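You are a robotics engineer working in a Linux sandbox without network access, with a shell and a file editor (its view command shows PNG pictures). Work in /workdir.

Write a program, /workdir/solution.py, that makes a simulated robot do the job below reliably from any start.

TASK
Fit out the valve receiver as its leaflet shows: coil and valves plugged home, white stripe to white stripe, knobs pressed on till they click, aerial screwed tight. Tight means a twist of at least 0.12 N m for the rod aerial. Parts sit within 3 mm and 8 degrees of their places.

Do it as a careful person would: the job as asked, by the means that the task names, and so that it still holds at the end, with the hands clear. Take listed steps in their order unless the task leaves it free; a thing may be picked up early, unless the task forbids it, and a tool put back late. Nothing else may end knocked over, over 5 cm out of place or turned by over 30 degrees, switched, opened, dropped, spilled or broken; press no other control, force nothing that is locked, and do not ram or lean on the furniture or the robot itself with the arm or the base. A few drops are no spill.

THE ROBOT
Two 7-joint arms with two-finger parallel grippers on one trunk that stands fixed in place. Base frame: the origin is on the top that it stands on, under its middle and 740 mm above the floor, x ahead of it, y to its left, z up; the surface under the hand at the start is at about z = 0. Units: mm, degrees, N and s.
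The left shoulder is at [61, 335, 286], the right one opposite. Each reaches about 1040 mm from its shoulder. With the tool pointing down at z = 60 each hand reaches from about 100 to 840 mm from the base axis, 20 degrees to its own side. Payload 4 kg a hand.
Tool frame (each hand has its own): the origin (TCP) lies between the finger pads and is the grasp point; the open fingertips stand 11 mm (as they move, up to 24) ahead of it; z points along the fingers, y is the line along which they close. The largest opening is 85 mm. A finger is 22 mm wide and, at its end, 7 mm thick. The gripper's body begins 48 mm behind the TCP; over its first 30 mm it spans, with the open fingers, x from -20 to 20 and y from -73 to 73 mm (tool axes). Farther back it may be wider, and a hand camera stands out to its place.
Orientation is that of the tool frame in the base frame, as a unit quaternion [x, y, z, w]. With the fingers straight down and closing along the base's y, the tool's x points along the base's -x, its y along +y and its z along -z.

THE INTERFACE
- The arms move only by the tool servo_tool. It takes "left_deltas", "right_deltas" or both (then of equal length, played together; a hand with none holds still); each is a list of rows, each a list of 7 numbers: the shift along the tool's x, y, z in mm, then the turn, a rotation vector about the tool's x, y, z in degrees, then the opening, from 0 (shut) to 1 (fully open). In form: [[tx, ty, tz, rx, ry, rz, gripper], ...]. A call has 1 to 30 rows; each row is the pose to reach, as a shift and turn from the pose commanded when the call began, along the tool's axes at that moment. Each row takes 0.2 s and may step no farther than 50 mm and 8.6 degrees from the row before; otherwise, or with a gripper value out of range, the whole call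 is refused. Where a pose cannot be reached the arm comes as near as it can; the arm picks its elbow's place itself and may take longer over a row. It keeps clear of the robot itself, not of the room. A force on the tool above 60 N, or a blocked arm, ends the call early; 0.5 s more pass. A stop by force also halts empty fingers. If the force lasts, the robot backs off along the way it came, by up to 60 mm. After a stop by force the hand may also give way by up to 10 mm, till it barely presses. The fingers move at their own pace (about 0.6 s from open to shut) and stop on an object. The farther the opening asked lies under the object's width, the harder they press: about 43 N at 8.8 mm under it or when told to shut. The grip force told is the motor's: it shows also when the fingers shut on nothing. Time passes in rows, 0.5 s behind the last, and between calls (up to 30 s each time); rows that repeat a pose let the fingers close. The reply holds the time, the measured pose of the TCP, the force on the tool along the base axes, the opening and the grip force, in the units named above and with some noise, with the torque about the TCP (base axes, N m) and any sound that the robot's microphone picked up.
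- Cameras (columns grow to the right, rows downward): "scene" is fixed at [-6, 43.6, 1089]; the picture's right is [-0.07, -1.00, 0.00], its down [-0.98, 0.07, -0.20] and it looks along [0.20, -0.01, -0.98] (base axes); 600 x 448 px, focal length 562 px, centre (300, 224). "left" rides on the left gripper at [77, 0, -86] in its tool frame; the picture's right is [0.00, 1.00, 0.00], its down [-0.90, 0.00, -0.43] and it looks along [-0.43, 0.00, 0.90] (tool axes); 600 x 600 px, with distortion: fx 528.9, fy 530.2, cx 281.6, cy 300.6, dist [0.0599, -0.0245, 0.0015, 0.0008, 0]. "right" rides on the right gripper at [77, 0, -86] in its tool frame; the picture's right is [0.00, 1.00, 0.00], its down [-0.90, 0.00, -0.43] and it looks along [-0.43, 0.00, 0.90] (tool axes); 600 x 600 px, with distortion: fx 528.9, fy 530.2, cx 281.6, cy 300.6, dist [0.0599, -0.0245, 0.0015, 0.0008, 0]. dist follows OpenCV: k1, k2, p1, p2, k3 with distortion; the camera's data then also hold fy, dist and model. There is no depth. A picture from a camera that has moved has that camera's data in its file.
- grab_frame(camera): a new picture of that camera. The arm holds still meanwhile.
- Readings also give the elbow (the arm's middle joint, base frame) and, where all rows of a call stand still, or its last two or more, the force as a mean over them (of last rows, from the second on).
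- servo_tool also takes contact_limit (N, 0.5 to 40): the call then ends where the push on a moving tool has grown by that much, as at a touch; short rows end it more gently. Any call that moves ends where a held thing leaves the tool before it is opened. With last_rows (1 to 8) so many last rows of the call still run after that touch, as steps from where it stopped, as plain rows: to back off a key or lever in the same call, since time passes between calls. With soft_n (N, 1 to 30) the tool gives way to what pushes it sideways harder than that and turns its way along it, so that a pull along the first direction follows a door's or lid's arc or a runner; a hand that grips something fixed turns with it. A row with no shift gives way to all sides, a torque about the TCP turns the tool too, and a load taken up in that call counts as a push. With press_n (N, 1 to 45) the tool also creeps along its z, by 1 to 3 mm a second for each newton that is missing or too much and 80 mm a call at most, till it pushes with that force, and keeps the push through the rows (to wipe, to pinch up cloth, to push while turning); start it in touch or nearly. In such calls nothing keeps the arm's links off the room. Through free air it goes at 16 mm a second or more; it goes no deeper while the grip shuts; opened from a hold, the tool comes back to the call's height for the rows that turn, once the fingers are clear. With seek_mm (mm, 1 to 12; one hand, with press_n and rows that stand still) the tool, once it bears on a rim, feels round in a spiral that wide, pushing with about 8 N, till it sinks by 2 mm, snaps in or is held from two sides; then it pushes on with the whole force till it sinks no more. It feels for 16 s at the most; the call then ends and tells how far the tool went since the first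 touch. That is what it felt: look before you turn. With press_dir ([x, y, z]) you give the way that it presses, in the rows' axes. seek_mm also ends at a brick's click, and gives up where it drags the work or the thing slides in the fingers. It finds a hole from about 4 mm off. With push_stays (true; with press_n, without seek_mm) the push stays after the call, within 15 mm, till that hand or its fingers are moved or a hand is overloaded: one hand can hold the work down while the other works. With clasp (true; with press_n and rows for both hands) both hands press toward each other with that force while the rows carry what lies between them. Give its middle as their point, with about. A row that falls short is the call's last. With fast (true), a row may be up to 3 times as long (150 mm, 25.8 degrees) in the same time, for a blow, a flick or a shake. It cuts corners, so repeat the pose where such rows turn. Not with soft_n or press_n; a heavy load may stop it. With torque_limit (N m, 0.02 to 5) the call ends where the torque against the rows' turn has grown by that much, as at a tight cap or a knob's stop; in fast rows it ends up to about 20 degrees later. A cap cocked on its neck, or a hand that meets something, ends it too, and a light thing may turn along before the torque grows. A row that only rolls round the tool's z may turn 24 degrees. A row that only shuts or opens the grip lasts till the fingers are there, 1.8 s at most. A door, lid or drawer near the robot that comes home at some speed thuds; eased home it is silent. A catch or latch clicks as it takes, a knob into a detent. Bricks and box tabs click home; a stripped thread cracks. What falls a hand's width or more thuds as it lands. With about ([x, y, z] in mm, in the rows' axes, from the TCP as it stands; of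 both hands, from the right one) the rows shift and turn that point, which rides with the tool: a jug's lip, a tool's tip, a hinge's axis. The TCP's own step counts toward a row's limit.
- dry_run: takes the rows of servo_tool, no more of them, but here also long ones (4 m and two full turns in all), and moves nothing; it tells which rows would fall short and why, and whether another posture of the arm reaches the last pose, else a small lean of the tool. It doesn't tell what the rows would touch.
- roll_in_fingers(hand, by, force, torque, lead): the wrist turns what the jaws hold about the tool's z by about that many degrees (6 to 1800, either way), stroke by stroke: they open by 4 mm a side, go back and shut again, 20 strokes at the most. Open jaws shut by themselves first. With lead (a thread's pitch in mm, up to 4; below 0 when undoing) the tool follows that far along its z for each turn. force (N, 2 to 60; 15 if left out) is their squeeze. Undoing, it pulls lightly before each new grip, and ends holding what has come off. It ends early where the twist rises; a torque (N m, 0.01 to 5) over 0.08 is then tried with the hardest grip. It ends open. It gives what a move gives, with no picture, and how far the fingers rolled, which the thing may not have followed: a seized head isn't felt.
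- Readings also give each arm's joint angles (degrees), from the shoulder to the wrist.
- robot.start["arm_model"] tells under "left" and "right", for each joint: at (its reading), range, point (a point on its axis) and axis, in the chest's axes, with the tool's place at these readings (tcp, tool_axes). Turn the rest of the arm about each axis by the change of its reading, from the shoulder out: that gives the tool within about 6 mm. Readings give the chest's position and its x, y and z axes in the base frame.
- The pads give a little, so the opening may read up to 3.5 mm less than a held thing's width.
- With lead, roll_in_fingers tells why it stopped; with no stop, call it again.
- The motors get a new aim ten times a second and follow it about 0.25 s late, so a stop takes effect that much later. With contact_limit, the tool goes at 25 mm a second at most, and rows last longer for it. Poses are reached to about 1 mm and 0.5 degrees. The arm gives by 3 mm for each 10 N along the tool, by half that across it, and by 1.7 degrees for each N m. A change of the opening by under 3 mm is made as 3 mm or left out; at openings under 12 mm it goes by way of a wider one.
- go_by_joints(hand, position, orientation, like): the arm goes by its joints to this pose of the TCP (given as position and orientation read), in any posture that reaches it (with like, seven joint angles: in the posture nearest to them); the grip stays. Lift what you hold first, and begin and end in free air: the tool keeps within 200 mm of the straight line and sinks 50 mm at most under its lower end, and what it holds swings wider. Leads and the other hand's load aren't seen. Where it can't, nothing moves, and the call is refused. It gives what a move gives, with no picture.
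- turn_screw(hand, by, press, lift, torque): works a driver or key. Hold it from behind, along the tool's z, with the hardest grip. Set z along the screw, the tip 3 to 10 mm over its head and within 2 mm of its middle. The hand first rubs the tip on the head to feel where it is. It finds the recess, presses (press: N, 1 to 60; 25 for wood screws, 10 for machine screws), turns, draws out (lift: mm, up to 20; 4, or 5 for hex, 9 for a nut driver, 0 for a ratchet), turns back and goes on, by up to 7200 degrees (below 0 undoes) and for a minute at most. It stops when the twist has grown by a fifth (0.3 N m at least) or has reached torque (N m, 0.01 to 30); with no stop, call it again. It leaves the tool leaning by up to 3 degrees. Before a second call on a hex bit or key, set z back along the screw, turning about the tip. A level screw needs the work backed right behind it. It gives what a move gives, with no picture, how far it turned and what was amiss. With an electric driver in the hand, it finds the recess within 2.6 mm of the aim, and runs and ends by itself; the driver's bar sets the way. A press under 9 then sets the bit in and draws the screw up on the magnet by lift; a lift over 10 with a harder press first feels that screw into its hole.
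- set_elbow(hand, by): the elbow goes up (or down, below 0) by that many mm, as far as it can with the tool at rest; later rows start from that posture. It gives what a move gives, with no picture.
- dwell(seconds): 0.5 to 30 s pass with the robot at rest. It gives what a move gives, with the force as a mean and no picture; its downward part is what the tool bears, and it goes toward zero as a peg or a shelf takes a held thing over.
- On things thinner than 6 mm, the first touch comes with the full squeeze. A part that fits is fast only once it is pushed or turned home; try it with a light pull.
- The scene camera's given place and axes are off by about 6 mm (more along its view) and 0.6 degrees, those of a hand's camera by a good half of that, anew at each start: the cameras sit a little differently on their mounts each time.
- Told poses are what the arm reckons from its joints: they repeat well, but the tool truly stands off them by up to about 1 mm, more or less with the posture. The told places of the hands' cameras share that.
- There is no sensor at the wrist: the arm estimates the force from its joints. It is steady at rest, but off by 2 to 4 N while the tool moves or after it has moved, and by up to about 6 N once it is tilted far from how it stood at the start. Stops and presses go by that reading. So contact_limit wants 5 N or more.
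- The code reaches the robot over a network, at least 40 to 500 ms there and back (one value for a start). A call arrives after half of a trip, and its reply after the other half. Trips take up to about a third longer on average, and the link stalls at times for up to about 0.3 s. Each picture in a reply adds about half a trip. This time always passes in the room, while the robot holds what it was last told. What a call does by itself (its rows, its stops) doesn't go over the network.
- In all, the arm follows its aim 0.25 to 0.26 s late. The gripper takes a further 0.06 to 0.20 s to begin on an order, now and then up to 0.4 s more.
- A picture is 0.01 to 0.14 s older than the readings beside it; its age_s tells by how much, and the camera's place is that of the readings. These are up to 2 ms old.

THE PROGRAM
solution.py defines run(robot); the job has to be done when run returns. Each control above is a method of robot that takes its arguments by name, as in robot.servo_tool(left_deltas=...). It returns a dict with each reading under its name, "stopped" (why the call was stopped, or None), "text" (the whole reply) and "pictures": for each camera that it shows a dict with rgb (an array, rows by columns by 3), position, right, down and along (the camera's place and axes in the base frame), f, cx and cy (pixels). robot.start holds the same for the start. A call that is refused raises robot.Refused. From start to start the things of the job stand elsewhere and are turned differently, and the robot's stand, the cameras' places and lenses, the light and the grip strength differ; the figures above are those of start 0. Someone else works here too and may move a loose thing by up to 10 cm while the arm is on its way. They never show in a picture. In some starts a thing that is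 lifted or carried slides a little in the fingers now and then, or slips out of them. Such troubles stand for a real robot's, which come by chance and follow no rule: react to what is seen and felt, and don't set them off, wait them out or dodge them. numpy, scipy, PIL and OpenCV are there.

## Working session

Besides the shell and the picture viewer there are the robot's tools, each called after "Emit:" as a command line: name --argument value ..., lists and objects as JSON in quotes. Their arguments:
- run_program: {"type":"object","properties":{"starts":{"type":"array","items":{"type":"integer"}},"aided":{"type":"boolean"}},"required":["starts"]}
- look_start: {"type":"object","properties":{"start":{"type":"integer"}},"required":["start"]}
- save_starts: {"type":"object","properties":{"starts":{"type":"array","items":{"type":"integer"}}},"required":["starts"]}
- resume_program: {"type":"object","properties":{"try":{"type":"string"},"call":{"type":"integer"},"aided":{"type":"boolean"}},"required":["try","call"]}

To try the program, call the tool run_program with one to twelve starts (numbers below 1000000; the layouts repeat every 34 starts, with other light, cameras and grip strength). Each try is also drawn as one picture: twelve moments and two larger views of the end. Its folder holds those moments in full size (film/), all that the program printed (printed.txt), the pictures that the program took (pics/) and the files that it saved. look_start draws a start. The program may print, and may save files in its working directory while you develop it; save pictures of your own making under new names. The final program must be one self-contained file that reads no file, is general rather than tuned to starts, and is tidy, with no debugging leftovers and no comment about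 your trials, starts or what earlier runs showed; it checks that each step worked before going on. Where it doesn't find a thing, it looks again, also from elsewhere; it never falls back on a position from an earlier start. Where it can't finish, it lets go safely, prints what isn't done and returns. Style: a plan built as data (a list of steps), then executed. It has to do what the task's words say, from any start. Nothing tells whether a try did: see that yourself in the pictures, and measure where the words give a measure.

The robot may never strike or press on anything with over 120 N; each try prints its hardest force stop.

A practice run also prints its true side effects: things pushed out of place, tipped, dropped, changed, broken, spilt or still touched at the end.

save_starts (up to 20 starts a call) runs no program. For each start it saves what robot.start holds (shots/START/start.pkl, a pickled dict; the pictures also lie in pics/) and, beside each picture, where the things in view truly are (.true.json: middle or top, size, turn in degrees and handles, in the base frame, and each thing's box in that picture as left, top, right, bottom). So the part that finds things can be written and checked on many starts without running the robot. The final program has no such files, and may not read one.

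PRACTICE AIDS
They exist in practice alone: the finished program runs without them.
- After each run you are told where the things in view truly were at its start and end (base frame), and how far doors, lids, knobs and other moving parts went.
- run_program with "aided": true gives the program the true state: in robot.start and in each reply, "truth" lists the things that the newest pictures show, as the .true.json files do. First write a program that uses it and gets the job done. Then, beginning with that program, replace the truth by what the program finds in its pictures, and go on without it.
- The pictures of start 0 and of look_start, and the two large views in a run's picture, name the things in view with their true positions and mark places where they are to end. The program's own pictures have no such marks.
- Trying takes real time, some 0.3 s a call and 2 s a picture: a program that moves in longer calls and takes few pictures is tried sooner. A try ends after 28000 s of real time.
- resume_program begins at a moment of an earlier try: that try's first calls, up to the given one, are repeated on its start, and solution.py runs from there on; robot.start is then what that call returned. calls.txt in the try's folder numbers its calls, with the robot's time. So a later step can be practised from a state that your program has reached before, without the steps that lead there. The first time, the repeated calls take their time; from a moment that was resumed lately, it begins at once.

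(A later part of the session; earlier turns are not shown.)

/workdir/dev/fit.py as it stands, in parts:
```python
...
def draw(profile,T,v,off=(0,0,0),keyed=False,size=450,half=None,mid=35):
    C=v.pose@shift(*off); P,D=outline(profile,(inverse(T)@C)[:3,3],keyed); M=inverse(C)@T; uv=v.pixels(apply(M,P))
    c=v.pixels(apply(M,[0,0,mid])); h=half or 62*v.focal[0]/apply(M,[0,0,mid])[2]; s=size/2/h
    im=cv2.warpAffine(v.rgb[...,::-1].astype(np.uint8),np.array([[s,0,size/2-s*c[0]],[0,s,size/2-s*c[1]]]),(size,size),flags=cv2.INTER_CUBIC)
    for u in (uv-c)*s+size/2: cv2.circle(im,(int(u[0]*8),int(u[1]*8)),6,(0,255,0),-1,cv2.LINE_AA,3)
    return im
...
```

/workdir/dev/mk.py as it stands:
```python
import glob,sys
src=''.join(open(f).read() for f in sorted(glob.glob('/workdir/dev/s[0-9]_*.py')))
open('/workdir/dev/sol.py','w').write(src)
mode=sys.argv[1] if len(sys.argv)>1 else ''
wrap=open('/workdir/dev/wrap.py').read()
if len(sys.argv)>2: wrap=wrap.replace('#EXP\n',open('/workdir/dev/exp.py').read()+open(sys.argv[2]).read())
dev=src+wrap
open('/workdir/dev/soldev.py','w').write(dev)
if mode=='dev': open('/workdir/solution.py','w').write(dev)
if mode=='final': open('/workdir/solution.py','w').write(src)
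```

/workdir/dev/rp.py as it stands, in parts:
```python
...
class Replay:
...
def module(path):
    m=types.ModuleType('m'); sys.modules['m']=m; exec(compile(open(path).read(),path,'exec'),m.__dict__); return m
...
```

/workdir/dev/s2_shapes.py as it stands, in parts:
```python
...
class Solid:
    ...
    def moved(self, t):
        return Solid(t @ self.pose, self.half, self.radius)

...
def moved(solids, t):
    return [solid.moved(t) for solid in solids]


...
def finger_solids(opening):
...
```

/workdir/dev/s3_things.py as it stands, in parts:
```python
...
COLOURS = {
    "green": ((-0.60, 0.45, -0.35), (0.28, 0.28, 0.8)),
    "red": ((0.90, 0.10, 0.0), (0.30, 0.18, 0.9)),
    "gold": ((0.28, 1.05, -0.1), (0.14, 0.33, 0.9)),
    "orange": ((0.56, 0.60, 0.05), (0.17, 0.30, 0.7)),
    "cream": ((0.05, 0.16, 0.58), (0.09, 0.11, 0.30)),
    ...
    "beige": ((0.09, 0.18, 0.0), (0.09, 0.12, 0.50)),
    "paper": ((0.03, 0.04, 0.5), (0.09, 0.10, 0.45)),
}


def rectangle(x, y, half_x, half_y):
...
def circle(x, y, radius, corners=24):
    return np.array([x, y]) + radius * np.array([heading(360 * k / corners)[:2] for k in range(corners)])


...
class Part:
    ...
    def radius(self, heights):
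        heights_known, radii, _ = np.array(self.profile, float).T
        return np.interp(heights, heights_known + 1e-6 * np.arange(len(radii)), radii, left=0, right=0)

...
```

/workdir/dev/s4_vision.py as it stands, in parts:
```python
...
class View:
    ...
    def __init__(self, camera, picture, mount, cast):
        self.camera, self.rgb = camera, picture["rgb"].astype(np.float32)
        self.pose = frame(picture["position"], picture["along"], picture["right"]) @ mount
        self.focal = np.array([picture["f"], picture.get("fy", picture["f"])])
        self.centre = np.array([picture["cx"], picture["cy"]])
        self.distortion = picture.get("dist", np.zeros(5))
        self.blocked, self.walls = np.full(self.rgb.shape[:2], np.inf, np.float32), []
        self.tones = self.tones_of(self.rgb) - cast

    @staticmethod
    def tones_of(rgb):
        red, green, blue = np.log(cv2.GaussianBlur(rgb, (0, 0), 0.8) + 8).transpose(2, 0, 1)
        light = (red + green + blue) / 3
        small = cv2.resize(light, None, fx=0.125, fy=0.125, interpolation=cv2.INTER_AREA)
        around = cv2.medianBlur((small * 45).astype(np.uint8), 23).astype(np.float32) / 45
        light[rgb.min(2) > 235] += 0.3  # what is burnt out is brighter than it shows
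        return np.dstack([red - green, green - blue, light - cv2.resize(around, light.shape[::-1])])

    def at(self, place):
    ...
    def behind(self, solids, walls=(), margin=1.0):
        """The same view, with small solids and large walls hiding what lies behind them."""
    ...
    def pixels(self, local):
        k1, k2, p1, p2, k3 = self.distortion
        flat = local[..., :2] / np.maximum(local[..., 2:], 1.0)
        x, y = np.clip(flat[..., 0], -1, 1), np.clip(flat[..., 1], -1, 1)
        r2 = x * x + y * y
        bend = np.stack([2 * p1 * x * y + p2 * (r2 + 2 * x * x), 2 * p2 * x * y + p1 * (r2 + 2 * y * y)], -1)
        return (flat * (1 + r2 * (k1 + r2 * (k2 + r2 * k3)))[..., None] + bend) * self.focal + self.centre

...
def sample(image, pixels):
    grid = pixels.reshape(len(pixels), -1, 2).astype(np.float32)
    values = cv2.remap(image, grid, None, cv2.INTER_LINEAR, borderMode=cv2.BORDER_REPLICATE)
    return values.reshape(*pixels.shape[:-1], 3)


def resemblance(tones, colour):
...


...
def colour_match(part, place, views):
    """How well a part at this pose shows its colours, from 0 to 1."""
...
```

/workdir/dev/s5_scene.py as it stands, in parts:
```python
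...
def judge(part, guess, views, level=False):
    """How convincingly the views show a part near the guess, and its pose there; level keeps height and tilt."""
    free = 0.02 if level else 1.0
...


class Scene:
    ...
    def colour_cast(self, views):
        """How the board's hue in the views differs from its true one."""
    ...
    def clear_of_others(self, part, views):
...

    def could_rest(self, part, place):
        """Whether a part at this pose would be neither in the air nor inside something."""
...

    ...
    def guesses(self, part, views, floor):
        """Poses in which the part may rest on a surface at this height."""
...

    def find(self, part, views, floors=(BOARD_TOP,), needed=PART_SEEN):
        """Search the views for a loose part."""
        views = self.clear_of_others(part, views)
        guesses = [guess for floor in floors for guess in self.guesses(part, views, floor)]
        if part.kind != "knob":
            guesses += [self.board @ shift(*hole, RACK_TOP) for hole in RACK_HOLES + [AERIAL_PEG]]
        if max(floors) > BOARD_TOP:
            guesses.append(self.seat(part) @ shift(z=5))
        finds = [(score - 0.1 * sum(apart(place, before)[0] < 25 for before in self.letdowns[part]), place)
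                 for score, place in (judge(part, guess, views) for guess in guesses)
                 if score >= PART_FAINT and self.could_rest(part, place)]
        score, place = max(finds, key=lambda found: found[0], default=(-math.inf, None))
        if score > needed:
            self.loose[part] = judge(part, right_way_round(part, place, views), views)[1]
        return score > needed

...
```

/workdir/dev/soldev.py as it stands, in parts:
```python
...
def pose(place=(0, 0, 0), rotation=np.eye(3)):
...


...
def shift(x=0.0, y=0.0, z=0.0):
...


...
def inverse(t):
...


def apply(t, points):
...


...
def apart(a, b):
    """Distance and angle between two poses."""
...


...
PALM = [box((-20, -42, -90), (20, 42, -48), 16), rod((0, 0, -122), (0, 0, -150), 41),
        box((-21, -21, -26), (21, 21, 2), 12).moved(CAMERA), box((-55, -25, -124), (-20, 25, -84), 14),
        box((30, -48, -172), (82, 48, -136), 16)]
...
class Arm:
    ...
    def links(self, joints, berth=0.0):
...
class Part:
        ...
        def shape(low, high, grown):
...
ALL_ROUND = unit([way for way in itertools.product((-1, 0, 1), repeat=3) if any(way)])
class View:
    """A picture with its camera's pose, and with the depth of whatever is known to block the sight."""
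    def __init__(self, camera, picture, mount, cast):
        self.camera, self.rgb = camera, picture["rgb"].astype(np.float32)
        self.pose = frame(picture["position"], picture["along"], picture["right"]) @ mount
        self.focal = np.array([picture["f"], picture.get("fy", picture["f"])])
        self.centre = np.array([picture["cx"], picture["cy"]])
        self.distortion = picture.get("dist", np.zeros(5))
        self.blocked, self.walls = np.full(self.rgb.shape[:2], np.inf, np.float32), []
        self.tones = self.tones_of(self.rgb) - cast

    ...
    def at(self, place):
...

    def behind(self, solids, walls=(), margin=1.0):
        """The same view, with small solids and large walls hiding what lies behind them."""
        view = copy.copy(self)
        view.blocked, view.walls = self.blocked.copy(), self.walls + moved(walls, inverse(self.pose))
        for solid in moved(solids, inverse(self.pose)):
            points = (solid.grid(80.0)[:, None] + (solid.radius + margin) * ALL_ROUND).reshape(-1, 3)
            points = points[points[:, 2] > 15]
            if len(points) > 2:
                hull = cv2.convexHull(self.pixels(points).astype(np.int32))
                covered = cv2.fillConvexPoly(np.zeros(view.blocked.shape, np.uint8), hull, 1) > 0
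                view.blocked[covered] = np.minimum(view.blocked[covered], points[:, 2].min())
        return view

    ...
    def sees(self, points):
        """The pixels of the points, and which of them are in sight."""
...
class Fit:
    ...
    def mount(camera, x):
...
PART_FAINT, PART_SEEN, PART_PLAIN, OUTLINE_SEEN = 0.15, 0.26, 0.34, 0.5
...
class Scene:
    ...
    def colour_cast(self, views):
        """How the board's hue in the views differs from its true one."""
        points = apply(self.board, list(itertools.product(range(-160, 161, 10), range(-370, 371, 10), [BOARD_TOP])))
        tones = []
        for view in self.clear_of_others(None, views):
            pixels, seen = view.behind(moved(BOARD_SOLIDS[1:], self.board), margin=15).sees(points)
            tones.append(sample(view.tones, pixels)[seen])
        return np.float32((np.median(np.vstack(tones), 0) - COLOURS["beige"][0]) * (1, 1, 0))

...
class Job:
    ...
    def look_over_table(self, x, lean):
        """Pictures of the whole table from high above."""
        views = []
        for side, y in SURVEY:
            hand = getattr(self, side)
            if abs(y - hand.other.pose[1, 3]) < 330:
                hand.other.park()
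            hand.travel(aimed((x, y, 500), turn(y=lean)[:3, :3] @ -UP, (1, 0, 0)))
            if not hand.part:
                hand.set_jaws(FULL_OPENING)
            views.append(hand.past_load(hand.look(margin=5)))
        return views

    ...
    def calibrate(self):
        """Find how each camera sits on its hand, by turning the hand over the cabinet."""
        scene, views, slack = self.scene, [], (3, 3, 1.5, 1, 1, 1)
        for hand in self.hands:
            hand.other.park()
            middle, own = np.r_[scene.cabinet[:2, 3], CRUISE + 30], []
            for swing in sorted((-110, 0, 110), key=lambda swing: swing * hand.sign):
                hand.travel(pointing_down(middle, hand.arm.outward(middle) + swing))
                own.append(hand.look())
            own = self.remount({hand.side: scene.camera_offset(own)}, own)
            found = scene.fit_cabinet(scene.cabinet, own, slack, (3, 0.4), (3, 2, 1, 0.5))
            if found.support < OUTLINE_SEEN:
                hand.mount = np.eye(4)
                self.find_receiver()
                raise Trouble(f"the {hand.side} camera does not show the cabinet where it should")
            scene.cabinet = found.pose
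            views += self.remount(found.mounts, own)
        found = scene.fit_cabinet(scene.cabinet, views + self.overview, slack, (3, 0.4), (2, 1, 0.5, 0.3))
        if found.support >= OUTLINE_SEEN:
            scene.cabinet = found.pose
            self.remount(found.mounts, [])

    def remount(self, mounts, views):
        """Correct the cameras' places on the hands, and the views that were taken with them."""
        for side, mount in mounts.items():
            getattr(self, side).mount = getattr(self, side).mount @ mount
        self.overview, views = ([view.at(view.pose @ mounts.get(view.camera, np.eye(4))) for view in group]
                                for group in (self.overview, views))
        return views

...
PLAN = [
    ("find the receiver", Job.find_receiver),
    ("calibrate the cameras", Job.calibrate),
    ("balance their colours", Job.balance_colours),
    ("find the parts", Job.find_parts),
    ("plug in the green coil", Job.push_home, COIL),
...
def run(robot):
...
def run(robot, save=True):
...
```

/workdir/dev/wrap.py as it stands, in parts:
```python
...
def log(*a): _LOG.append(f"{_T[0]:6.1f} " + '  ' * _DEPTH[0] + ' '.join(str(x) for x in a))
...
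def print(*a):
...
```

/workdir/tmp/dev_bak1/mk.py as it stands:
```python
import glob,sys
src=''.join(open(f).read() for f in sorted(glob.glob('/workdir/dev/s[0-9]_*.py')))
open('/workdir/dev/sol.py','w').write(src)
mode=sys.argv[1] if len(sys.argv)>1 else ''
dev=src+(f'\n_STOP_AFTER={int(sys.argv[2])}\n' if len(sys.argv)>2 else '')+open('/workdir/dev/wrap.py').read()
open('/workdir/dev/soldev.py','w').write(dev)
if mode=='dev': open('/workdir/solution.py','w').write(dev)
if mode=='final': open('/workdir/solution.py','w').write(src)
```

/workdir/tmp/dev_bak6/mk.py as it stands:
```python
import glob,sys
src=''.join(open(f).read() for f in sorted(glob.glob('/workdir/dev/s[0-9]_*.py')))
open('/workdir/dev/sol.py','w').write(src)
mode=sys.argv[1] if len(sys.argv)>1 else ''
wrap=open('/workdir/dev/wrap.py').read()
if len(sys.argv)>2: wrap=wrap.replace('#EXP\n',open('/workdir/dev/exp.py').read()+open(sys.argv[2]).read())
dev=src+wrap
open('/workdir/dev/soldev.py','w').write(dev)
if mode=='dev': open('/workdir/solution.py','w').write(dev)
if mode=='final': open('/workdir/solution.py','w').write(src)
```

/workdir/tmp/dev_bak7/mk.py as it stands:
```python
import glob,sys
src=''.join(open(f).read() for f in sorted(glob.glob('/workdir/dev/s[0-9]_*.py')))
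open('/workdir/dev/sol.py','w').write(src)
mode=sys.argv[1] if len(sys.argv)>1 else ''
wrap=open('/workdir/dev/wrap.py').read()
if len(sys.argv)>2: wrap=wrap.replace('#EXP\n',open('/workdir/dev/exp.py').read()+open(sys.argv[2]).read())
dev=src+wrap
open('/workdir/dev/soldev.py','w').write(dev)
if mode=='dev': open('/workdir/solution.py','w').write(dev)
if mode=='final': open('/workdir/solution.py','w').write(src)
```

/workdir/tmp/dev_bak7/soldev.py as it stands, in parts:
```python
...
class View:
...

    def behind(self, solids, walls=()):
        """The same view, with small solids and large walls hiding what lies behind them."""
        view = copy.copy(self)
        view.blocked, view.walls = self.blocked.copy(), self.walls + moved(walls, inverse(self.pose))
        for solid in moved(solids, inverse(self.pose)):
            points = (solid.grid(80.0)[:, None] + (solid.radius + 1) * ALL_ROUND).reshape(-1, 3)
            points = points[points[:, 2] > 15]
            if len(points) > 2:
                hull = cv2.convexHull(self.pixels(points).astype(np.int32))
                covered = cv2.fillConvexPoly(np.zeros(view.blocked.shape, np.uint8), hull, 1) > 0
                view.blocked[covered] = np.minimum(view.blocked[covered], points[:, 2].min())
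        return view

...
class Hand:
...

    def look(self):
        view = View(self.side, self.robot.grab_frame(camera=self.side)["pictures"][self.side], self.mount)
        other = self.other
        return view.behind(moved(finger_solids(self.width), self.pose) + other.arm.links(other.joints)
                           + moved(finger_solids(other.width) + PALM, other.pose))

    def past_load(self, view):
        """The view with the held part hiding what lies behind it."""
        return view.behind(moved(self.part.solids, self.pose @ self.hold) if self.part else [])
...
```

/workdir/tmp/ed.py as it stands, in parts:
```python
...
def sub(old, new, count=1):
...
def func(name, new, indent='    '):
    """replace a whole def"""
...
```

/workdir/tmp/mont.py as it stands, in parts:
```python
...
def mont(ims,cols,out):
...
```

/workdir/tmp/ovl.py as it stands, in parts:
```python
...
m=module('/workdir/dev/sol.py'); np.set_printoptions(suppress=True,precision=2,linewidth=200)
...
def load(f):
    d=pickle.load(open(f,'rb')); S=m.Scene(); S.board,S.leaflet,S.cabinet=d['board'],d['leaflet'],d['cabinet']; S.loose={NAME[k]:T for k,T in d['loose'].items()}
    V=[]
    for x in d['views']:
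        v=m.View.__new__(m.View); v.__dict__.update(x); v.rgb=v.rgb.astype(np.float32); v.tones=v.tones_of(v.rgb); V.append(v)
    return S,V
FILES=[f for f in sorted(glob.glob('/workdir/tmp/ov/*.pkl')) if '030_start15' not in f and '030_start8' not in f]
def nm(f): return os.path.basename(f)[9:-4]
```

```bash
cd /workdir && cat > tmp/t61.py <<'E'
import sys; sys.path.insert(0,'tmp')
from ovl import *
import collections
half=int(sys.argv[1]); R=collections.defaultdict(list)
for f in FILES[half::2]:
    S,V=load(f)
    if nm(f)=='36': S.loose[m.CREAM_KNOB]=m.shift(295,232,9)
    V=[v.behind(m.moved(m.finger_solids(85),v.pose@m.inverse(m.CAMERA)),margin=5) for v in V]
    for cam in ('left','right'):
        own=[v for v in V if v.camera==cam]; c=S.colour_cast(own); R['cast'].append((nm(f),c))
        for v in own: v.tones=v.tones-c
    for p,T in S.loose.items():
        W=S.clear_of_others(p,V); G=S.guesses(p,W,9)
        if p.kind!='knob': G+=[S.board@m.shift(*h,25) for h in m.RACK_HOLES+[m.AERIAL_PEG]]
        F=[m.judge(p,g,W) for g in G]; mid=lambda T:m.apply(T,p.middle*m.UP)
        tr=max([s for s,P in F if np.linalg.norm(mid(P)-mid(T))<12 and S.could_rest(p,P)],default=0); fa=max([s for s,P in F if np.linalg.norm(mid(P)-mid(T))>45 and S.could_rest(p,P)],default=0)
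        R[p.name].append((tr,fa,nm(f)))
pickle.dump(R,open(f'tmp/t61_{half}.pkl','wb'))
E
cat > tmp/t62.py <<'E'
import pickle,numpy as np
A,B=[pickle.load(open(f'/workdir/tmp/t61_{h}.pkl','rb')) for h in (0,1)]
c=np.array([x[1] for x in A.pop('cast')+B['cast']]); print(c.min(0),c.mean(0),c.max(0))
for k in A:
    v=A[k]+B[k]
    print(k[:6],len(v),'median %.2f'%np.median([x[0] for x in v]),'low',*[f'{x[2]}:{x[0]:.2f}' for x in sorted(v)[:5]],'| false',*[f'{x[2]}:{x[1]:.2f}' for x in sorted(v,key=lambda x:-x[1])[:4]],'| margin',*[f'{x[2]}:{x[0]-x[1]:.2f}' for x in sorted(v,key=lambda x:x[0]-x[1])[:3]])
E
export OMP_NUM_THREADS=1 OPENBLAS_NUM_THREADS=1; (python tmp/t61.py 0 & python tmp/t61.py 1; wait); python tmp/t62.py
```

```text
[-0.13238096 -0.05732389  0.        ] [-0.00337088  0.01274098  0.        ] [0.15054345 0.10200775 0.        ]
red va 34 median 0.59 low 22:0.00 40:0.39 8:0.40 36:0.46 51:0.48 | false 31:0.39 47:0.33 51:0.32 20:0.31 | margin 22:-0.15 51:0.16 47:0.16
orange 34 median 0.55 low 47:0.34 44:0.38 32:0.43 15:0.47 64:0.47 | false 15:0.31 16:0.30 24:0.29 20:0.27 | margin 15:0.16 44:0.16 47:0.20
green  34 median 0.49 low 32:0.30 21:0.40 8:0.40 12:0.41 15:0.43 | false 5:0.32 44:0.29 22:0.27 31:0.26 | margin 32:0.10 5:0.14 8:0.18
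rod ae 34 median 0.56 low 63:0.46 41:0.49 26:0.49 21:0.50 8:0.51 | false 34:0.33 41:0.30 63:0.28 21:0.27 | margin 63:0.18 41:0.19 21:0.22
gold v 34 median 0.57 low 18:0.44 20:0.45 51:0.47 64:0.47 4:0.48 | false 34:0.34 37:0.33 11:0.32 18:0.30 | margin 18:0.14 4:0.21 11:0.22
cream  34 median 0.56 low 22:0.00 36:0.31 19:0.40 51:0.45 8:0.45 | false 33:0.36 54:0.35 44:0.34 34:0.34 | margin 22:-0.21 36:0.10 33:0.19
silver 34 median 0.47 low 22:0.31 4:0.35 20:0.37 63:0.38 51:0.38 | false 35:0.31 34:0.28 22:0.24 47:0.22 | margin 22:0.07 20:0.19 4:0.20
clear  34 median 0.46 low 26:0.24 4:0.28 8:0.31 19:0.32 20:0.33 | false 11:0.38 47:0.33 5:0.30 23:0.28 | margin 26:-0.04 4:0.05 11:0.11
```

```bash
cd /workdir && grep -E ' find |find_parts|TROUBLE' runs/032_start22/log.txt | sed -E 's/ +/ /g' | cut -c1-140 | head -24; echo; grep -E ' find |TROUBLE' runs/032_start26/log.txt | sed -E 's/ +/ /g' | cut -c1-140 | head -14; cat tmp/t50.py; cat > tmp/t63.py <<'E'
import sys; sys.path.insert(0,'tmp')
from ovl import *
ims=[]
for n,p in (('22',m.RED),('22',m.CREAM_KNOB),('26',m.CLEAR),('4',m.CLEAR),('32',m.COIL)):
    S,V=load([f for f in FILES if nm(f)==n][0]); T=S.loose[p]
    for v in S.clear_of_others(p,V):
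        px=v.pixels(m.apply(m.inverse(v.pose),T[:3,3]))
        if 0<px.min() and px.max()<600: ims.append(draw(m,p,T,v,260,90,f'{n} {p.name} {v.camera}'))
mont(ims,5,'tmp/a.png')
E
python tmp/t63.py
```

```text
 80.6 > find_parts 
 80.6 find red valve False -
 80.6 find orange knob True 0.51 [ 249.4 -400.7 10.1] [ 3 -2 100]
 80.6 find green coil True 0.47 [ 444.6 -197.7 26. ] [ -4 -100 3]
 80.6 find rod aerial True 0.57 [ 230.5 -281.3 24.2] [ -1 0 100]
 80.6 find gold valve True 0.50 [ 419.9 -329. 26.5] [74 68 -2]
 80.6 find cream knob False -
 80.6 find silver valve True 0.27 [462.4 200. 30.6] [-13 99 -3]
 80.6 find clear valve True 0.56 [397.5 306. 24.1] [-93 34 15]
 119.0 find red valve True 0.50 [ 29.8 108.2 13.1] [34 94 2]
 119.0 find cream knob True 0.40 [235.5 293.6 8.8] [ 3 -1 100]

 85.9 find red valve True 0.56 [257. 320.5 23.9] [ 1 -100 -2]
 85.9 find orange knob True 0.41 [ 322. -460.5 5.5] [ -1 0 100]
 85.9 find green coil True 0.47 [ 471.3 -508.5 14.2] [-85 -52 3]
 85.9 find rod aerial True 0.45 [ 280.8 -331.9 15.8] [ 0 -2 100]
 85.9 find gold valve True 0.52 [ 284. -415.9 14.4] [77 64 6]
 85.9 find cream knob True 0.51 [426.9 267.8 11.5] [ -3 -1 100]
 85.9 find silver valve True 0.41 [496.8 240.8 25.4] [ -8 -100 0]
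 85.9 find clear valve True 0.40 [244.8 214.2 26.1] [99 9 8]
# store the calibrated overview and the found scene of each run
import sys; sys.path.insert(0,'dev')
from rp import *
os.makedirs('tmp/ov',exist_ok=True)
for d in sys.argv[1:]:
    m=module(d+'/solution.py'); R=Replay(d); m._bi=types.SimpleNamespace(print=lambda *a:None)
    del m.PLAN[3:]
    try: m.run(R,save=False)
    except End: pass
    J=m.JOB[0]; S=J.scene
    V=[{k:(x.astype(np.uint8) if k=='rgb' else x) for k,x in v.__dict__.items() if k!='tones'} for v in J.overview]
    pickle.dump(dict(views=V,board=S.board,leaflet=S.leaflet,cabinet=S.cabinet,loose={p.name:T for p,T in S.loose.items()}),open('tmp/ov/'+d[5:]+'.pkl','wb'))
```

View /workdir/tmp/a.png

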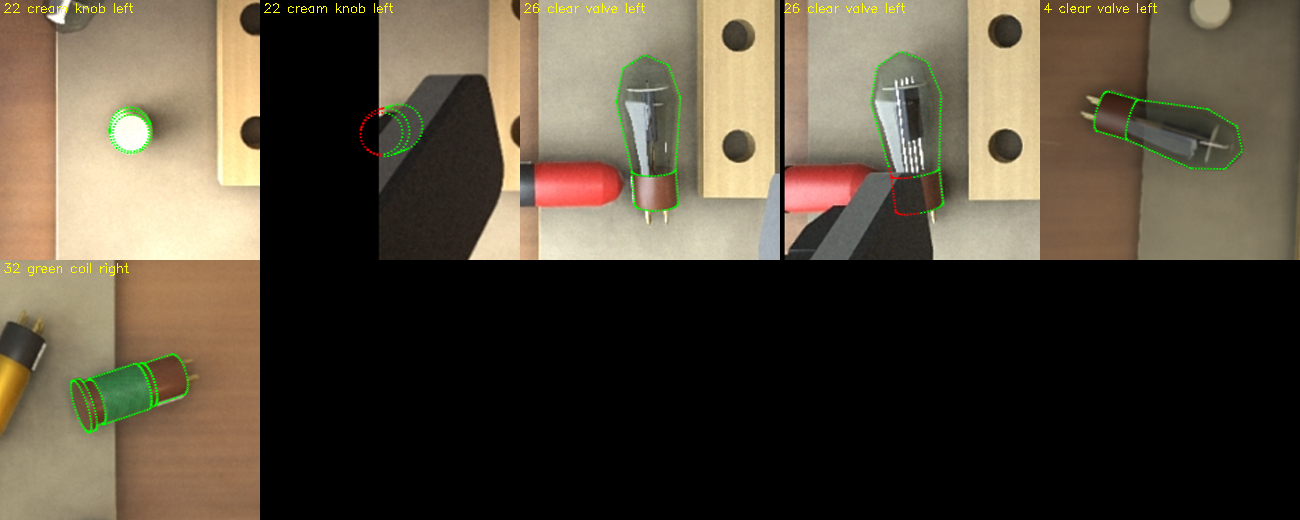

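```bash
cd /workdir/tmp && cat > e71.py <<'E'
from ed import *
sub('''    def behind(self, solids, walls=(), margin=1.0):''','''    def behind(self, solids, walls=()):''')
sub('''(solid.radius + margin) * ALL_ROUND''','''(solid.radius + 1) * ALL_ROUND''')
func('look','''
    def look(self):
        """A new view, blind where the fingers and the other arm are."""
        picture, other = self.robot.grab_frame(camera=self.side)["pictures"][self.side], self.other
        solids = (moved(finger_solids(self.width), self.pose) + other.arm.links(other.joints)
                  + moved(finger_solids(other.width) + PALM, other.pose))
        return View(self.side, picture, self.mount, self.cast).behind(solids)
''')
sub('hand.look(margin=5)','hand.look()')
sub(''', self.board), margin=15).sees(points)''',''', self.board)).sees(points)''')
sub('''        self.blocked, self.walls = np.full(self.rgb.shape[:2], np.inf, np.float32), []''','''        self.blocked, self.solids, self.walls = np.full(self.rgb.shape[:2], np.inf, np.float32), [], []''')
sub('''        view.blocked, view.walls = self.blocked.copy(), self.walls + moved(walls, inverse(self.pose))
''','''        view.blocked, view.solids = self.blocked.copy(), self.solids + solids
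        view.walls = self.walls + moved(walls, inverse(self.pose))
''')
sub('''    def behind(self, solids, walls=()):''','''    def remounted(self, mount):
        """The same view with its camera's place corrected, and its blind spots drawn anew."""
        view = self.at(self.pose @ mount)
        view.blocked, view.solids = np.full_like(self.blocked, np.inf), []
        return view.behind(self.solids)

    def behind(self, solids, walls=()):''')
sub('''[view.at(view.pose @ mounts.get(view.camera, np.eye(4))) for view in group]''','''[view.remounted(mounts.get(view.camera, np.eye(4))) for view in group]''')
E
python e71.py; cd ..; python dev/mk.py
cat > tmp/t50.py <<'E'
# replay the first steps of recorded runs with the CURRENT sources; store the calibrated, balanced overview with the places found before
import sys; sys.path.insert(0,'dev')
from rp import *
os.makedirs('tmp/ov2',exist_ok=True)
for d in sys.argv[1:]:
    m=module('dev/soldev.py'); R=Replay(d); m._bi=types.SimpleNamespace(print=lambda *a:None)
    del m.PLAN[2:]
    try: m.run(R,save=False)
    except End: print(d,'ended early'); continue
    J=m.JOB[0]; S=J.scene; old=pickle.load(open('tmp/ov/'+d[5:]+'.pkl','rb'))
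    old['views']=[{k:(x.astype(np.uint8) if k=='rgb' else [] if k=='solids' else x) for k,x in v.__dict__.items() if k!='tones'} for v in J.overview]
    pickle.dump(old,open('tmp/ov2/'+d[5:]+'.pkl','wb')); print(d,[np.round(h.mount[:3,3],1) for h in J.hands],flush=True)
E
export OMP_NUM_THREADS=1 OPENBLAS_NUM_THREADS=1; L=($(ls tmp/ov | sed 's/.pkl//; s/^/runs\//' | grep -v '030_start15\|030_start8')); time (python tmp/t50.py ${L[@]:0:17} & python tmp/t50.py ${L[@]:17}; wait)
```

```text
runs/032_start28 [array([ 0.6, -0.7, -2.8]), array([-2.2, -4.5,  8.6])]
runs/030_start11 [array([ 0.8,  0.8, -1.2]), array([ 6.2, -1.5, -5.9])]
runs/032_start31 [array([ 1.4,  4. , -2.1]), array([-4.3, -0. , -1.2])]
runs/030_start12 [array([ 2.2,  1.9, -3. ]), array([-0.9,  4.5,  4.3])]
runs/032_start32 [array([2.7, 3.2, 4.9]), array([-0.6, -0.1, -0.4])]
runs/030_start14 [array([-0.5, -2.5, -3.2]), array([2.2, 1.8, 1.9])]
runs/032_start33 [array([ 1.8, -0.7,  4.3]), array([-0.5, -3. ,  2.4])]
runs/030_start16 [array([ 3.9,  1.1, -1.7]), array([ 1.8, -1.4,  5.5])]
runs/032_start8 [array([ 0.3, -0.8,  3.2]), array([-0.4,  2.3, -3.1])]
runs/030_start18 [array([-0.5,  1. ,  5.7]), array([ 0.2, -2.7, -0.4])]
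runs/033_start34 [array([0.7, 2.9, 3.8]), array([ 1. , -0.3,  2.3])]
runs/030_start19 [array([ 2. ,  2.1, -8. ]), array([ 0.1, -2.1,  8.5])]
runs/033_start35 [array([-0.5,  2. , -2.8]), array([-2.4,  0.3, -0.4])]
runs/030_start20 [array([-2.4, -1.5, -8.7]), array([-1.8,  0.1,  2.5])]
runs/033_start36 [array([ 5.2,  2.7, -2. ]), array([-3.3,  0.4, -6. ])]
runs/030_start21 [array([-2.5,  4.7, -1.5]), array([1.6, 2.1, 6.1])]
runs/033_start37 [array([ 0.4, -1. , -1. ]), array([ 2.7,  1.1, -1.4])]
runs/030_start4 [array([ 0.8, -1. , -2.1]), array([ 2.1,  1.4, -2.3])]
runs/033_start40 [array([-0. ,  0.7, -4.6]), array([-0.1,  4.8,  3.7])]
runs/030_start5 [array([2.6, 3.2, 3.5]), array([-0.5, -1.1,  5.4])]
runs/033_start41 [array([ 2.8,  0.2, -4.4]), array([-2.1, -3.2,  4.5])]
runs/032_start15 [array([ 5. ,  2.5, -1.9]), array([-2.5, -4. , -0.4])]
runs/033_start44 [array([ 1.7, -1.4,  3.5]), array([-2.6, -1.2, -0.8])]
runs/032_start22 [array([3.7, 5.9, 1.1]), array([2.9, 3.1, 4.6])]
runs/033_start47 [array([ 0.7, -1.2, -3.3]), array([-3. , -0.8, -0.7])]
runs/032_start23 [array([-2.1, -2.6,  1.8]), array([ 0.5,  0.4, -4.1])]
runs/033_start51 [array([1.6, 3.3, 4.2]), array([ 0.5,  2.9, -0.3])]
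runs/032_start24 [array([ 0.4,  2.5, -0.5]), array([ 0.4, -0.9,  1.7])]
runs/033_start54 [array([ 2.2, -2.9,  1.4]), array([-2.1,  4. ,  4.2])]
runs/032_start25 [array([ 1.7,  3.1, -1.5]), array([-4.3, -0.6, -2. ])]
runs/033_start63 [array([0.6, 0.9, 1.8]), array([3.6, 4.7, 2.3])]
runs/032_start26 [array([ 0. ,  2.2, -3.8]), array([4.6, 0.2, 0.2])]
runs/033_start64 [array([ 2. , -2.4, -7. ]), array([ 1.7,  2.4, -3.6])]
runs/032_start27 [array([ 1. , -0.4, -4.2]), array([ 0.4, -1.8,  0.2])]
real	1m32.359s
user	2m50.215s
sys	0m3.512s
```

```bash
cd /workdir && sed -i 's#tmp/ov/#tmp/ov2/#' tmp/ovl.py && sed -i '/margin=5/d' tmp/t61.py && cat > tmp/t63.py <<'E'
import sys; sys.path.insert(0,'tmp')
from ovl import *
ims=[]
for n,p in (('22',m.CREAM_KNOB),('26',m.CLEAR),('4',m.CLEAR),('8',m.CLEAR),('19',m.CLEAR),('32',m.COIL),('22',m.SILVER),('4',m.SILVER)):
    S,V=load([f for f in FILES if nm(f)==n][0]); T=S.loose[p]
    for cam in ('left','right'):
        own=[v for v in V if v.camera==cam]; c=S.colour_cast(own)
        for v in own: v.tones=v.tones-c; v.c=c
    W=S.clear_of_others(p,V); s,P=m.judge(p,T,W); cm=m.colour_match(p,P,W)
    G=S.guesses(p,W,9); mid=lambda T:m.apply(T,p.middle*m.UP)
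    print(n,p.name,'score %.2f support %.2f colour %.2f'%(s,s/cm**.5,cm),'guess dist',[int(np.linalg.norm(mid(g)-mid(T))) for g in G])
    for v in W:
        if not v.sees(mid(T)[None])[1][0]: continue
        ims.append(draw(m,p,T,v,260,90,f'{n} {p.name} {v.camera}'))
        for low,high,colour in p.bands:
            pts=np.vstack([np.c_[m.circle(0,0,0.6*p.radius(z)),np.full(24,z)] for z in np.linspace(low+3,high-3,8)])
            px,ok=v.at(m.inverse(P)@v.pose).sees(pts); t=m.sample(v.tones,px)[ok]
            if len(t): print('   ',v.c[:2],colour,np.median(t,0),t.std(0),'%.2f'%m.resemblance(t,colour).mean())
mont(ims,5,'tmp/a.png')
E
python tmp/t63.py
```

```text
22 cream knob score 0.26 support 0.50 colour 0.27 guess dist [697, 83, 109, 122, 699, 105, 81]
    [0.05 0.  ] cream [-0.05  0.03  0.67] [0.   0.02 0.08] 0.27
26 clear valve score 0.41 support 0.56 colour 0.54 guess dist [3, 19, 19, 296, 90, 72, 604]
    [-0.05 -0.03] brown [ 0.26  0.17 -0.32] [0.14 0.11 0.34] 0.41
    [-0.05 -0.03] glass [ 0.02  0.17 -0.43] [0.04 0.08 0.35] 0.66
    [-0.05 -0.03] brown [ 0.43  0.29 -0.75] [0.07 0.03 0.06] 0.59
    [-0.05 -0.03] glass [ 0.01  0.15 -0.22] [0.03 0.07 0.42] 0.66
4 clear valve score 0.40 support 0.53 colour 0.57 guess dist [6, 221, 221, 224, 48, 294, 236]
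    [-0.    0.04] brown [ 0.27  0.11 -0.17] [0.12 0.11 0.3 ] 0.45
    [-0.    0.04] glass [ 0.01  0.14 -0.24] [0.04 0.08 0.25] 0.74
    [-0.    0.04] glass [ 0.01  0.14 -0.26] [0.04 0.08 0.32] 0.67
8 clear valve score 0.33 support 0.46 colour 0.53 guess dist [2, 396, 410, 14, 123, 337, 343]
    [ 0.01 -0.01] brown [ 0.34  0.16 -0.09] [0.06 0.07 0.15] 0.57
    [ 0.01 -0.01] glass [0.03 0.14 0.01] [0.03 0.06 0.32] 0.63
    [ 0.01 -0.01] brown [ 0.24  0.08 -0.02] [0.13 0.11 0.27] 0.39
    [ 0.01 -0.01] glass [0.01 0.12 0.04] [0.04 0.09 0.36] 0.53
19 clear valve score 0.32 support 0.51 colour 0.39 guess dist [379, 379, 86, 381, 114, 393, 111]
    [-0.04 -0.03] brown [ 0.2   0.27 -0.42] [0.11 0.1  0.27] 0.33
    [-0.04 -0.03] glass [0.01 0.12 0.34] [0.09 0.06 0.43] 0.31
    [-0.04 -0.03] brown [ 0.15  0.12 -0.35] [0.13 0.06 0.42] 0.27
    [-0.04 -0.03] glass [-0.    0.11  0.24] [0.09 0.05 0.33] 0.46
32 green coil score 0.44 support 0.51 colour 0.72 guess dist [8, 8, 26, 994, 975, 118, 960]
    [-0.02  0.03] brown [ 0.45  0.32 -0.42] [0.32 0.06 0.09] 0.57
    [-0.02  0.03] green [-0.62  0.48 -0.32] [0.26 0.06 0.09] 0.85
    [-0.02  0.03] brown [ 0.39  0.23 -0.34] [0.06 0.05 0.09] 0.84
    [-0.02  0.03] brown [-0.67  0.49 -0.27] [0.12 0.07 0.17] 0.00
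    [-0.02  0.03] green [-0.38  0.38 -0.35] [0.45 0.09 0.19] 0.52
    [-0.02  0.03] brown [ 0.42  0.27 -0.5 ] [0.02 0.03 0.12] 0.87
22 silver valve score 0.31 support 0.40 colour 0.62 guess dist [2, 23, 71, 679, 333, 91, 274]
    [0.05 0.  ] black [ 0.07  0.09 -0.39] [0.03 0.04 0.23] 0.63
    [0.05 0.  ] silver [0.02 0.07 0.49] [0.05 0.05 0.44] 0.63
    [0.05 0.  ] black [ 0.06  0.08 -0.43] [0.03 0.06 0.22] 0.63
    [0.05 0.  ] silver [0.   0.05 0.44] [0.05 0.06 0.47] 0.58
4 silver valve score 0.36 support 0.43 colour 0.71 guess dist [3, 331, 312, 325, 345, 259, 283]
    [-0.    0.04] black [ 0.06  0.05 -0.75] [0.02 0.04 0.2 ] 0.86
    [-0.    0.04] silver [0.04 0.06 0.32] [0.05 0.06 0.31] 0.68
    [-0.    0.04] black [ 0.03  0.02 -0.6 ] [0.03 0.04 0.42] 0.73
    [-0.    0.04] silver [0.05 0.08 0.28] [0.07 0.09 0.32] 0.58
```

View /workdir/tmp/a.png

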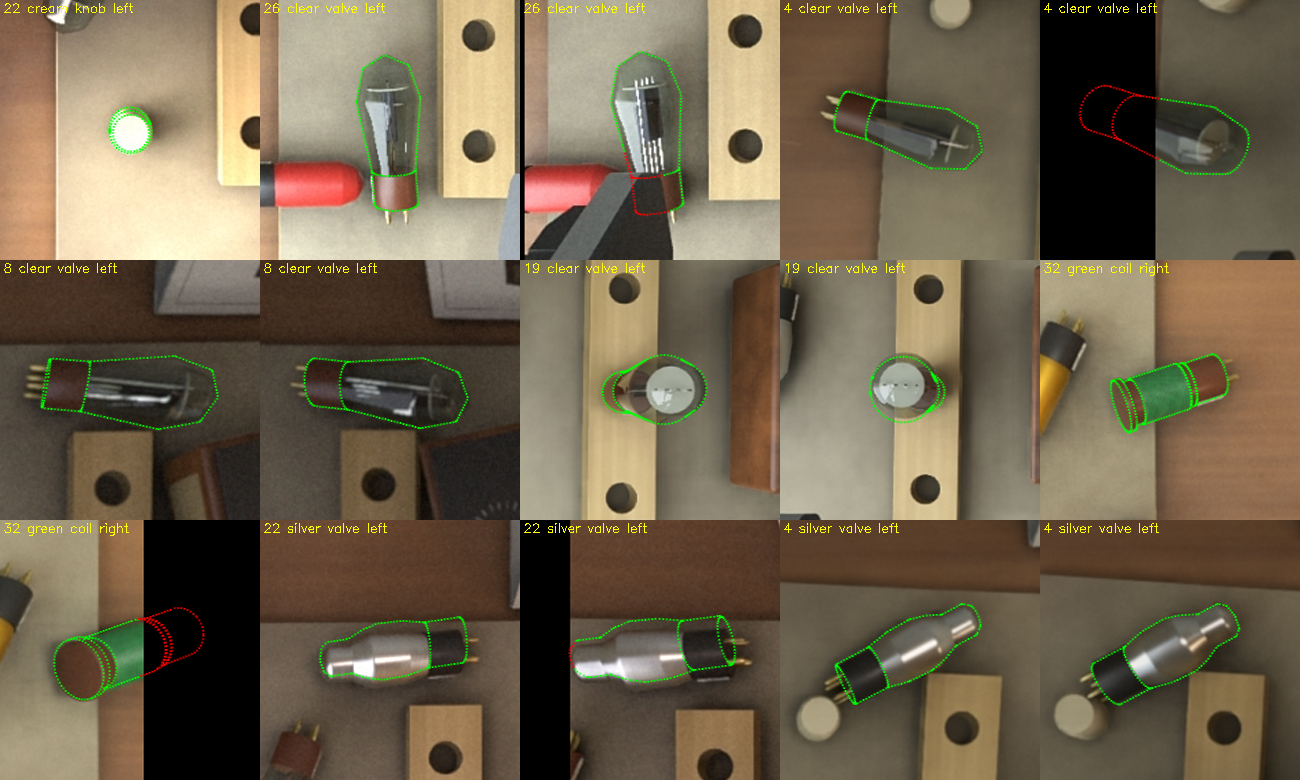

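```bash
cd /workdir/tmp && cat > e72.py <<'E'
from ed import *
sub('''        self.tones = self.tones_of(self.rgb) - cast

    @staticmethod
    def tones_of(rgb):
        red, green, blue = np.log(cv2.GaussianBlur(rgb, (0, 0), 0.8) + 8).transpose(2, 0, 1)
''','''        self.tones = self.tones_without(cast)

    def tones_without(self, cast):
        """The picture in the terms of COLOURS, the camera's colour cast taken out."""
        red, green, blue = np.log(cv2.GaussianBlur(self.rgb, (0, 0), 0.8) + 8).transpose(2, 0, 1)
''')
sub('''        light[rgb.min(2) > 235] += 0.3  # what is burnt out is brighter than it shows
        return np.dstack([red - green, green - blue, light - cv2.resize(around, light.shape[::-1])])
''','''        tones = np.dstack([red - green, green - blue, light - cv2.resize(around, light.shape[::-1])]) - cast
        burnt_out = self.rgb.min(2) > 235
        tones[burnt_out] = tones[burnt_out] * (0, 0, 1) + BURNT_OUT
        return tones
''')
sub('''    "paper": ((0.03, 0.04, 0.5), (0.09, 0.10, 0.45)),
}
''','''    "paper": ((0.03, 0.04, 0.5), (0.09, 0.10, 0.45)),
}
BURNT_OUT = (0.04, 0.10, 0.3)  # what shows pure white is taken to be pale, and by so much brighter still
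''')
sub('''        finds = [(score - 0.1 * sum(apart(place, before)[0] < 25 for before in self.letdowns[part]), place)
                 for score, place in (judge(part, guess, views) for guess in guesses)
                 if score >= PART_FAINT and self.could_rest(part, place)]
''','''        hints = [place for score, place in (judge(part, guess, views) for guess in guesses) if score >= PART_FAINT]
        finds = [(score - 0.1 * sum(apart(place, before)[0] < 25 for before in self.letdowns[part]), place)
                 for score, place in (judge(part, hint, views) for hint in hints) if self.could_rest(part, place)]
''')
E
python e72.py; cd ..; python dev/mk.py; sed -i 's/v.tones=v.tones_of(v.rgb)/v.tones=v.tones_without(np.float32(0))/' tmp/ovl.py; sed -i 's/v.tones=v.tones-c/v.tones=v.tones_without(c)/' tmp/t61.py tmp/t63.py; sed -i 's/F=\[m.judge(p,g,W) for g in G\];/F=[m.judge(p,g,W) for g in G]; F=[m.judge(p,P,W) for s,P in F if s>=0.15];/' tmp/t61.py; export OMP_NUM_THREADS=1 OPENBLAS_NUM_THREADS=1; (python tmp/t61.py 0 & python tmp/t61.py 1; wait); python tmp/t62.py
```

```text
[-0.13403627 -0.05995069  0.        ] [-0.00352464  0.0125401   0.        ] [0.1489438  0.10177565 0.        ]
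red va 34 median 0.58 low 22:0.00 40:0.35 8:0.40 36:0.47 51:0.48 | false 31:0.34 51:0.32 47:0.28 24:0.28 | margin 22:-0.17 40:0.16 51:0.17
orange 34 median 0.56 low 47:0.34 44:0.38 32:0.44 15:0.47 64:0.47 | false 15:0.32 24:0.30 33:0.30 44:0.29 | margin 44:0.09 15:0.15 33:0.23
green  34 median 0.49 low 21:0.40 8:0.40 12:0.40 15:0.43 32:0.44 | false 44:0.30 35:0.29 22:0.27 31:0.26 | margin 8:0.16 12:0.18 15:0.19
rod ae 34 median 0.55 low 26:0.48 18:0.48 21:0.49 63:0.49 12:0.49 | false 34:0.33 41:0.31 18:0.31 11:0.30 | margin 18:0.17 41:0.21 63:0.21
gold v 34 median 0.57 low 20:0.43 18:0.44 21:0.46 51:0.47 54:0.47 | false 34:0.35 37:0.35 11:0.32 41:0.32 | margin 18:0.17 20:0.20 51:0.20
cream  34 median 0.57 low 36:0.38 18:0.38 19:0.40 22:0.43 51:0.45 | false 31:0.40 33:0.37 54:0.35 44:0.35 | margin 36:0.17 44:0.18 31:0.20
silver 34 median 0.47 low 22:0.31 4:0.36 20:0.37 63:0.38 51:0.39 | false 35:0.30 5:0.30 34:0.27 22:0.24 | margin 22:0.07 20:0.19 4:0.20
clear  34 median 0.47 low 19:0.31 8:0.32 20:0.33 54:0.35 51:0.38 | false 26:0.32 5:0.31 23:0.30 16:0.29 | margin 26:0.09 20:0.12 4:0.16
```

```bash
cd /workdir && python dev/mk.py dev && cat > tmp/t64.py <<'E'
import sys; sys.path.insert(0,'dev')
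from rp import *
m=module('solution.py'); R=Replay(sys.argv[1],int(sys.argv[2]))
try: m.run(R,save=False)
except End: pass
print('\n'.join(l[:130] for l in m._LOG if '#' not in l))
E
python tmp/t64.py runs/033_start47 60
```

```text
cpu 29 t 197
   0.0 > find_receiver 
  30.9   find_cabinet  True [287.5 -41.6  86.8  -0.1  -0.   -4.4]
  30.9 > calibrate 
  91.8 colour_cast  0.020 0.003
  91.8 colour_cast  0.030 0.038
  91.8 > find_parts 
  91.8   find red valve True 0.50 [161.8 177.1  23.6] [ 91 -41  -3]
  91.8   find orange knob True 0.33 [ 235.8 -414.     6.7] [  4   0 100]
  91.8   find green coil True 0.53 [ 449.2 -265.5   23.9] [-23 -97   4]
  91.8   find rod aerial True 0.63 [ 230.9 -281.5   23.7] [ -1   0 100]
  91.8   find gold valve True 0.66 [ 314.4 -331.4   23.5] [99 14 -1]
  91.8   find cream knob True 0.56 [278.9 331.6   9.3] [  1   0 100]
  91.8   find silver valve True 0.45 [350.4 165.4  24.5] [-100   -8    5]
  91.8   find clear valve True 0.42 [281.7 245.9  24.4] [-46  89   1]
  91.8 > push_home green coil
  91.8   > pick_up green coil
  91.8     > close_in green coil
  91.8       choose_grasp green coil right cost 23  w 29/37 at [ 454.5 -277.3   42.1] lean 24 on part [-17.7   7.9  11. ]
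 115.3       > look_twice right
 130.7       confirm orange knob True 0.57 [ 234.5 -414.4    7. ] [  1   0 100]
 130.7       confirm green coil True 0.55 [ 449.  -264.5   24.5] [-23 -97   2]
 130.7       confirm rod aerial True 0.50 [ 230.1 -280.5   23.9] [  2   0 100]
 130.7       confirm gold valve True 0.63 [ 314.2 -330.4   24.1] [99 13 -2]
 130.7       confirm green coil True 0.55 [ 449.  -264.5   24.5] [-23 -97   2]
 130.7       choose_grasp green coil right cost 20  w 29/42 at [ 454.2 -276.7   42.5] lean 24 on part [-17.7   7.9  11. ]
 137.4       confirm orange knob True 0.56 [ 235.3 -414.1    7.7] [  0   1 100]
 137.4       confirm green coil True 0.54 [ 449.  -264.7   24. ] [-23 -97   2]
 137.4       confirm rod aerial True 0.50 [ 230.3 -280.4   24.2] [  2   0 100]
 137.4       confirm gold valve True 0.64 [ 314.2 -330.6   23.8] [99 14 -1]
 137.4       confirm green coil True 0.54 [ 449.  -264.7   24. ] [-23 -97   2]
 137.4       choose_grasp green coil right cost 23  w 29/42 at [ 454.2 -276.9   42. ] lean 24 on part [-17.7   7.9  11. ]
 150.9   > hand_over right
 150.9     check_hold right [12.1  0.3 18.6] [-100.    -0.6    0.4]
 165.8     check_hold right [11.5 -0.6 18.8] [-100.    -0.    -0.6]
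 177.9   > line_up left
 177.9     > inspect left
```

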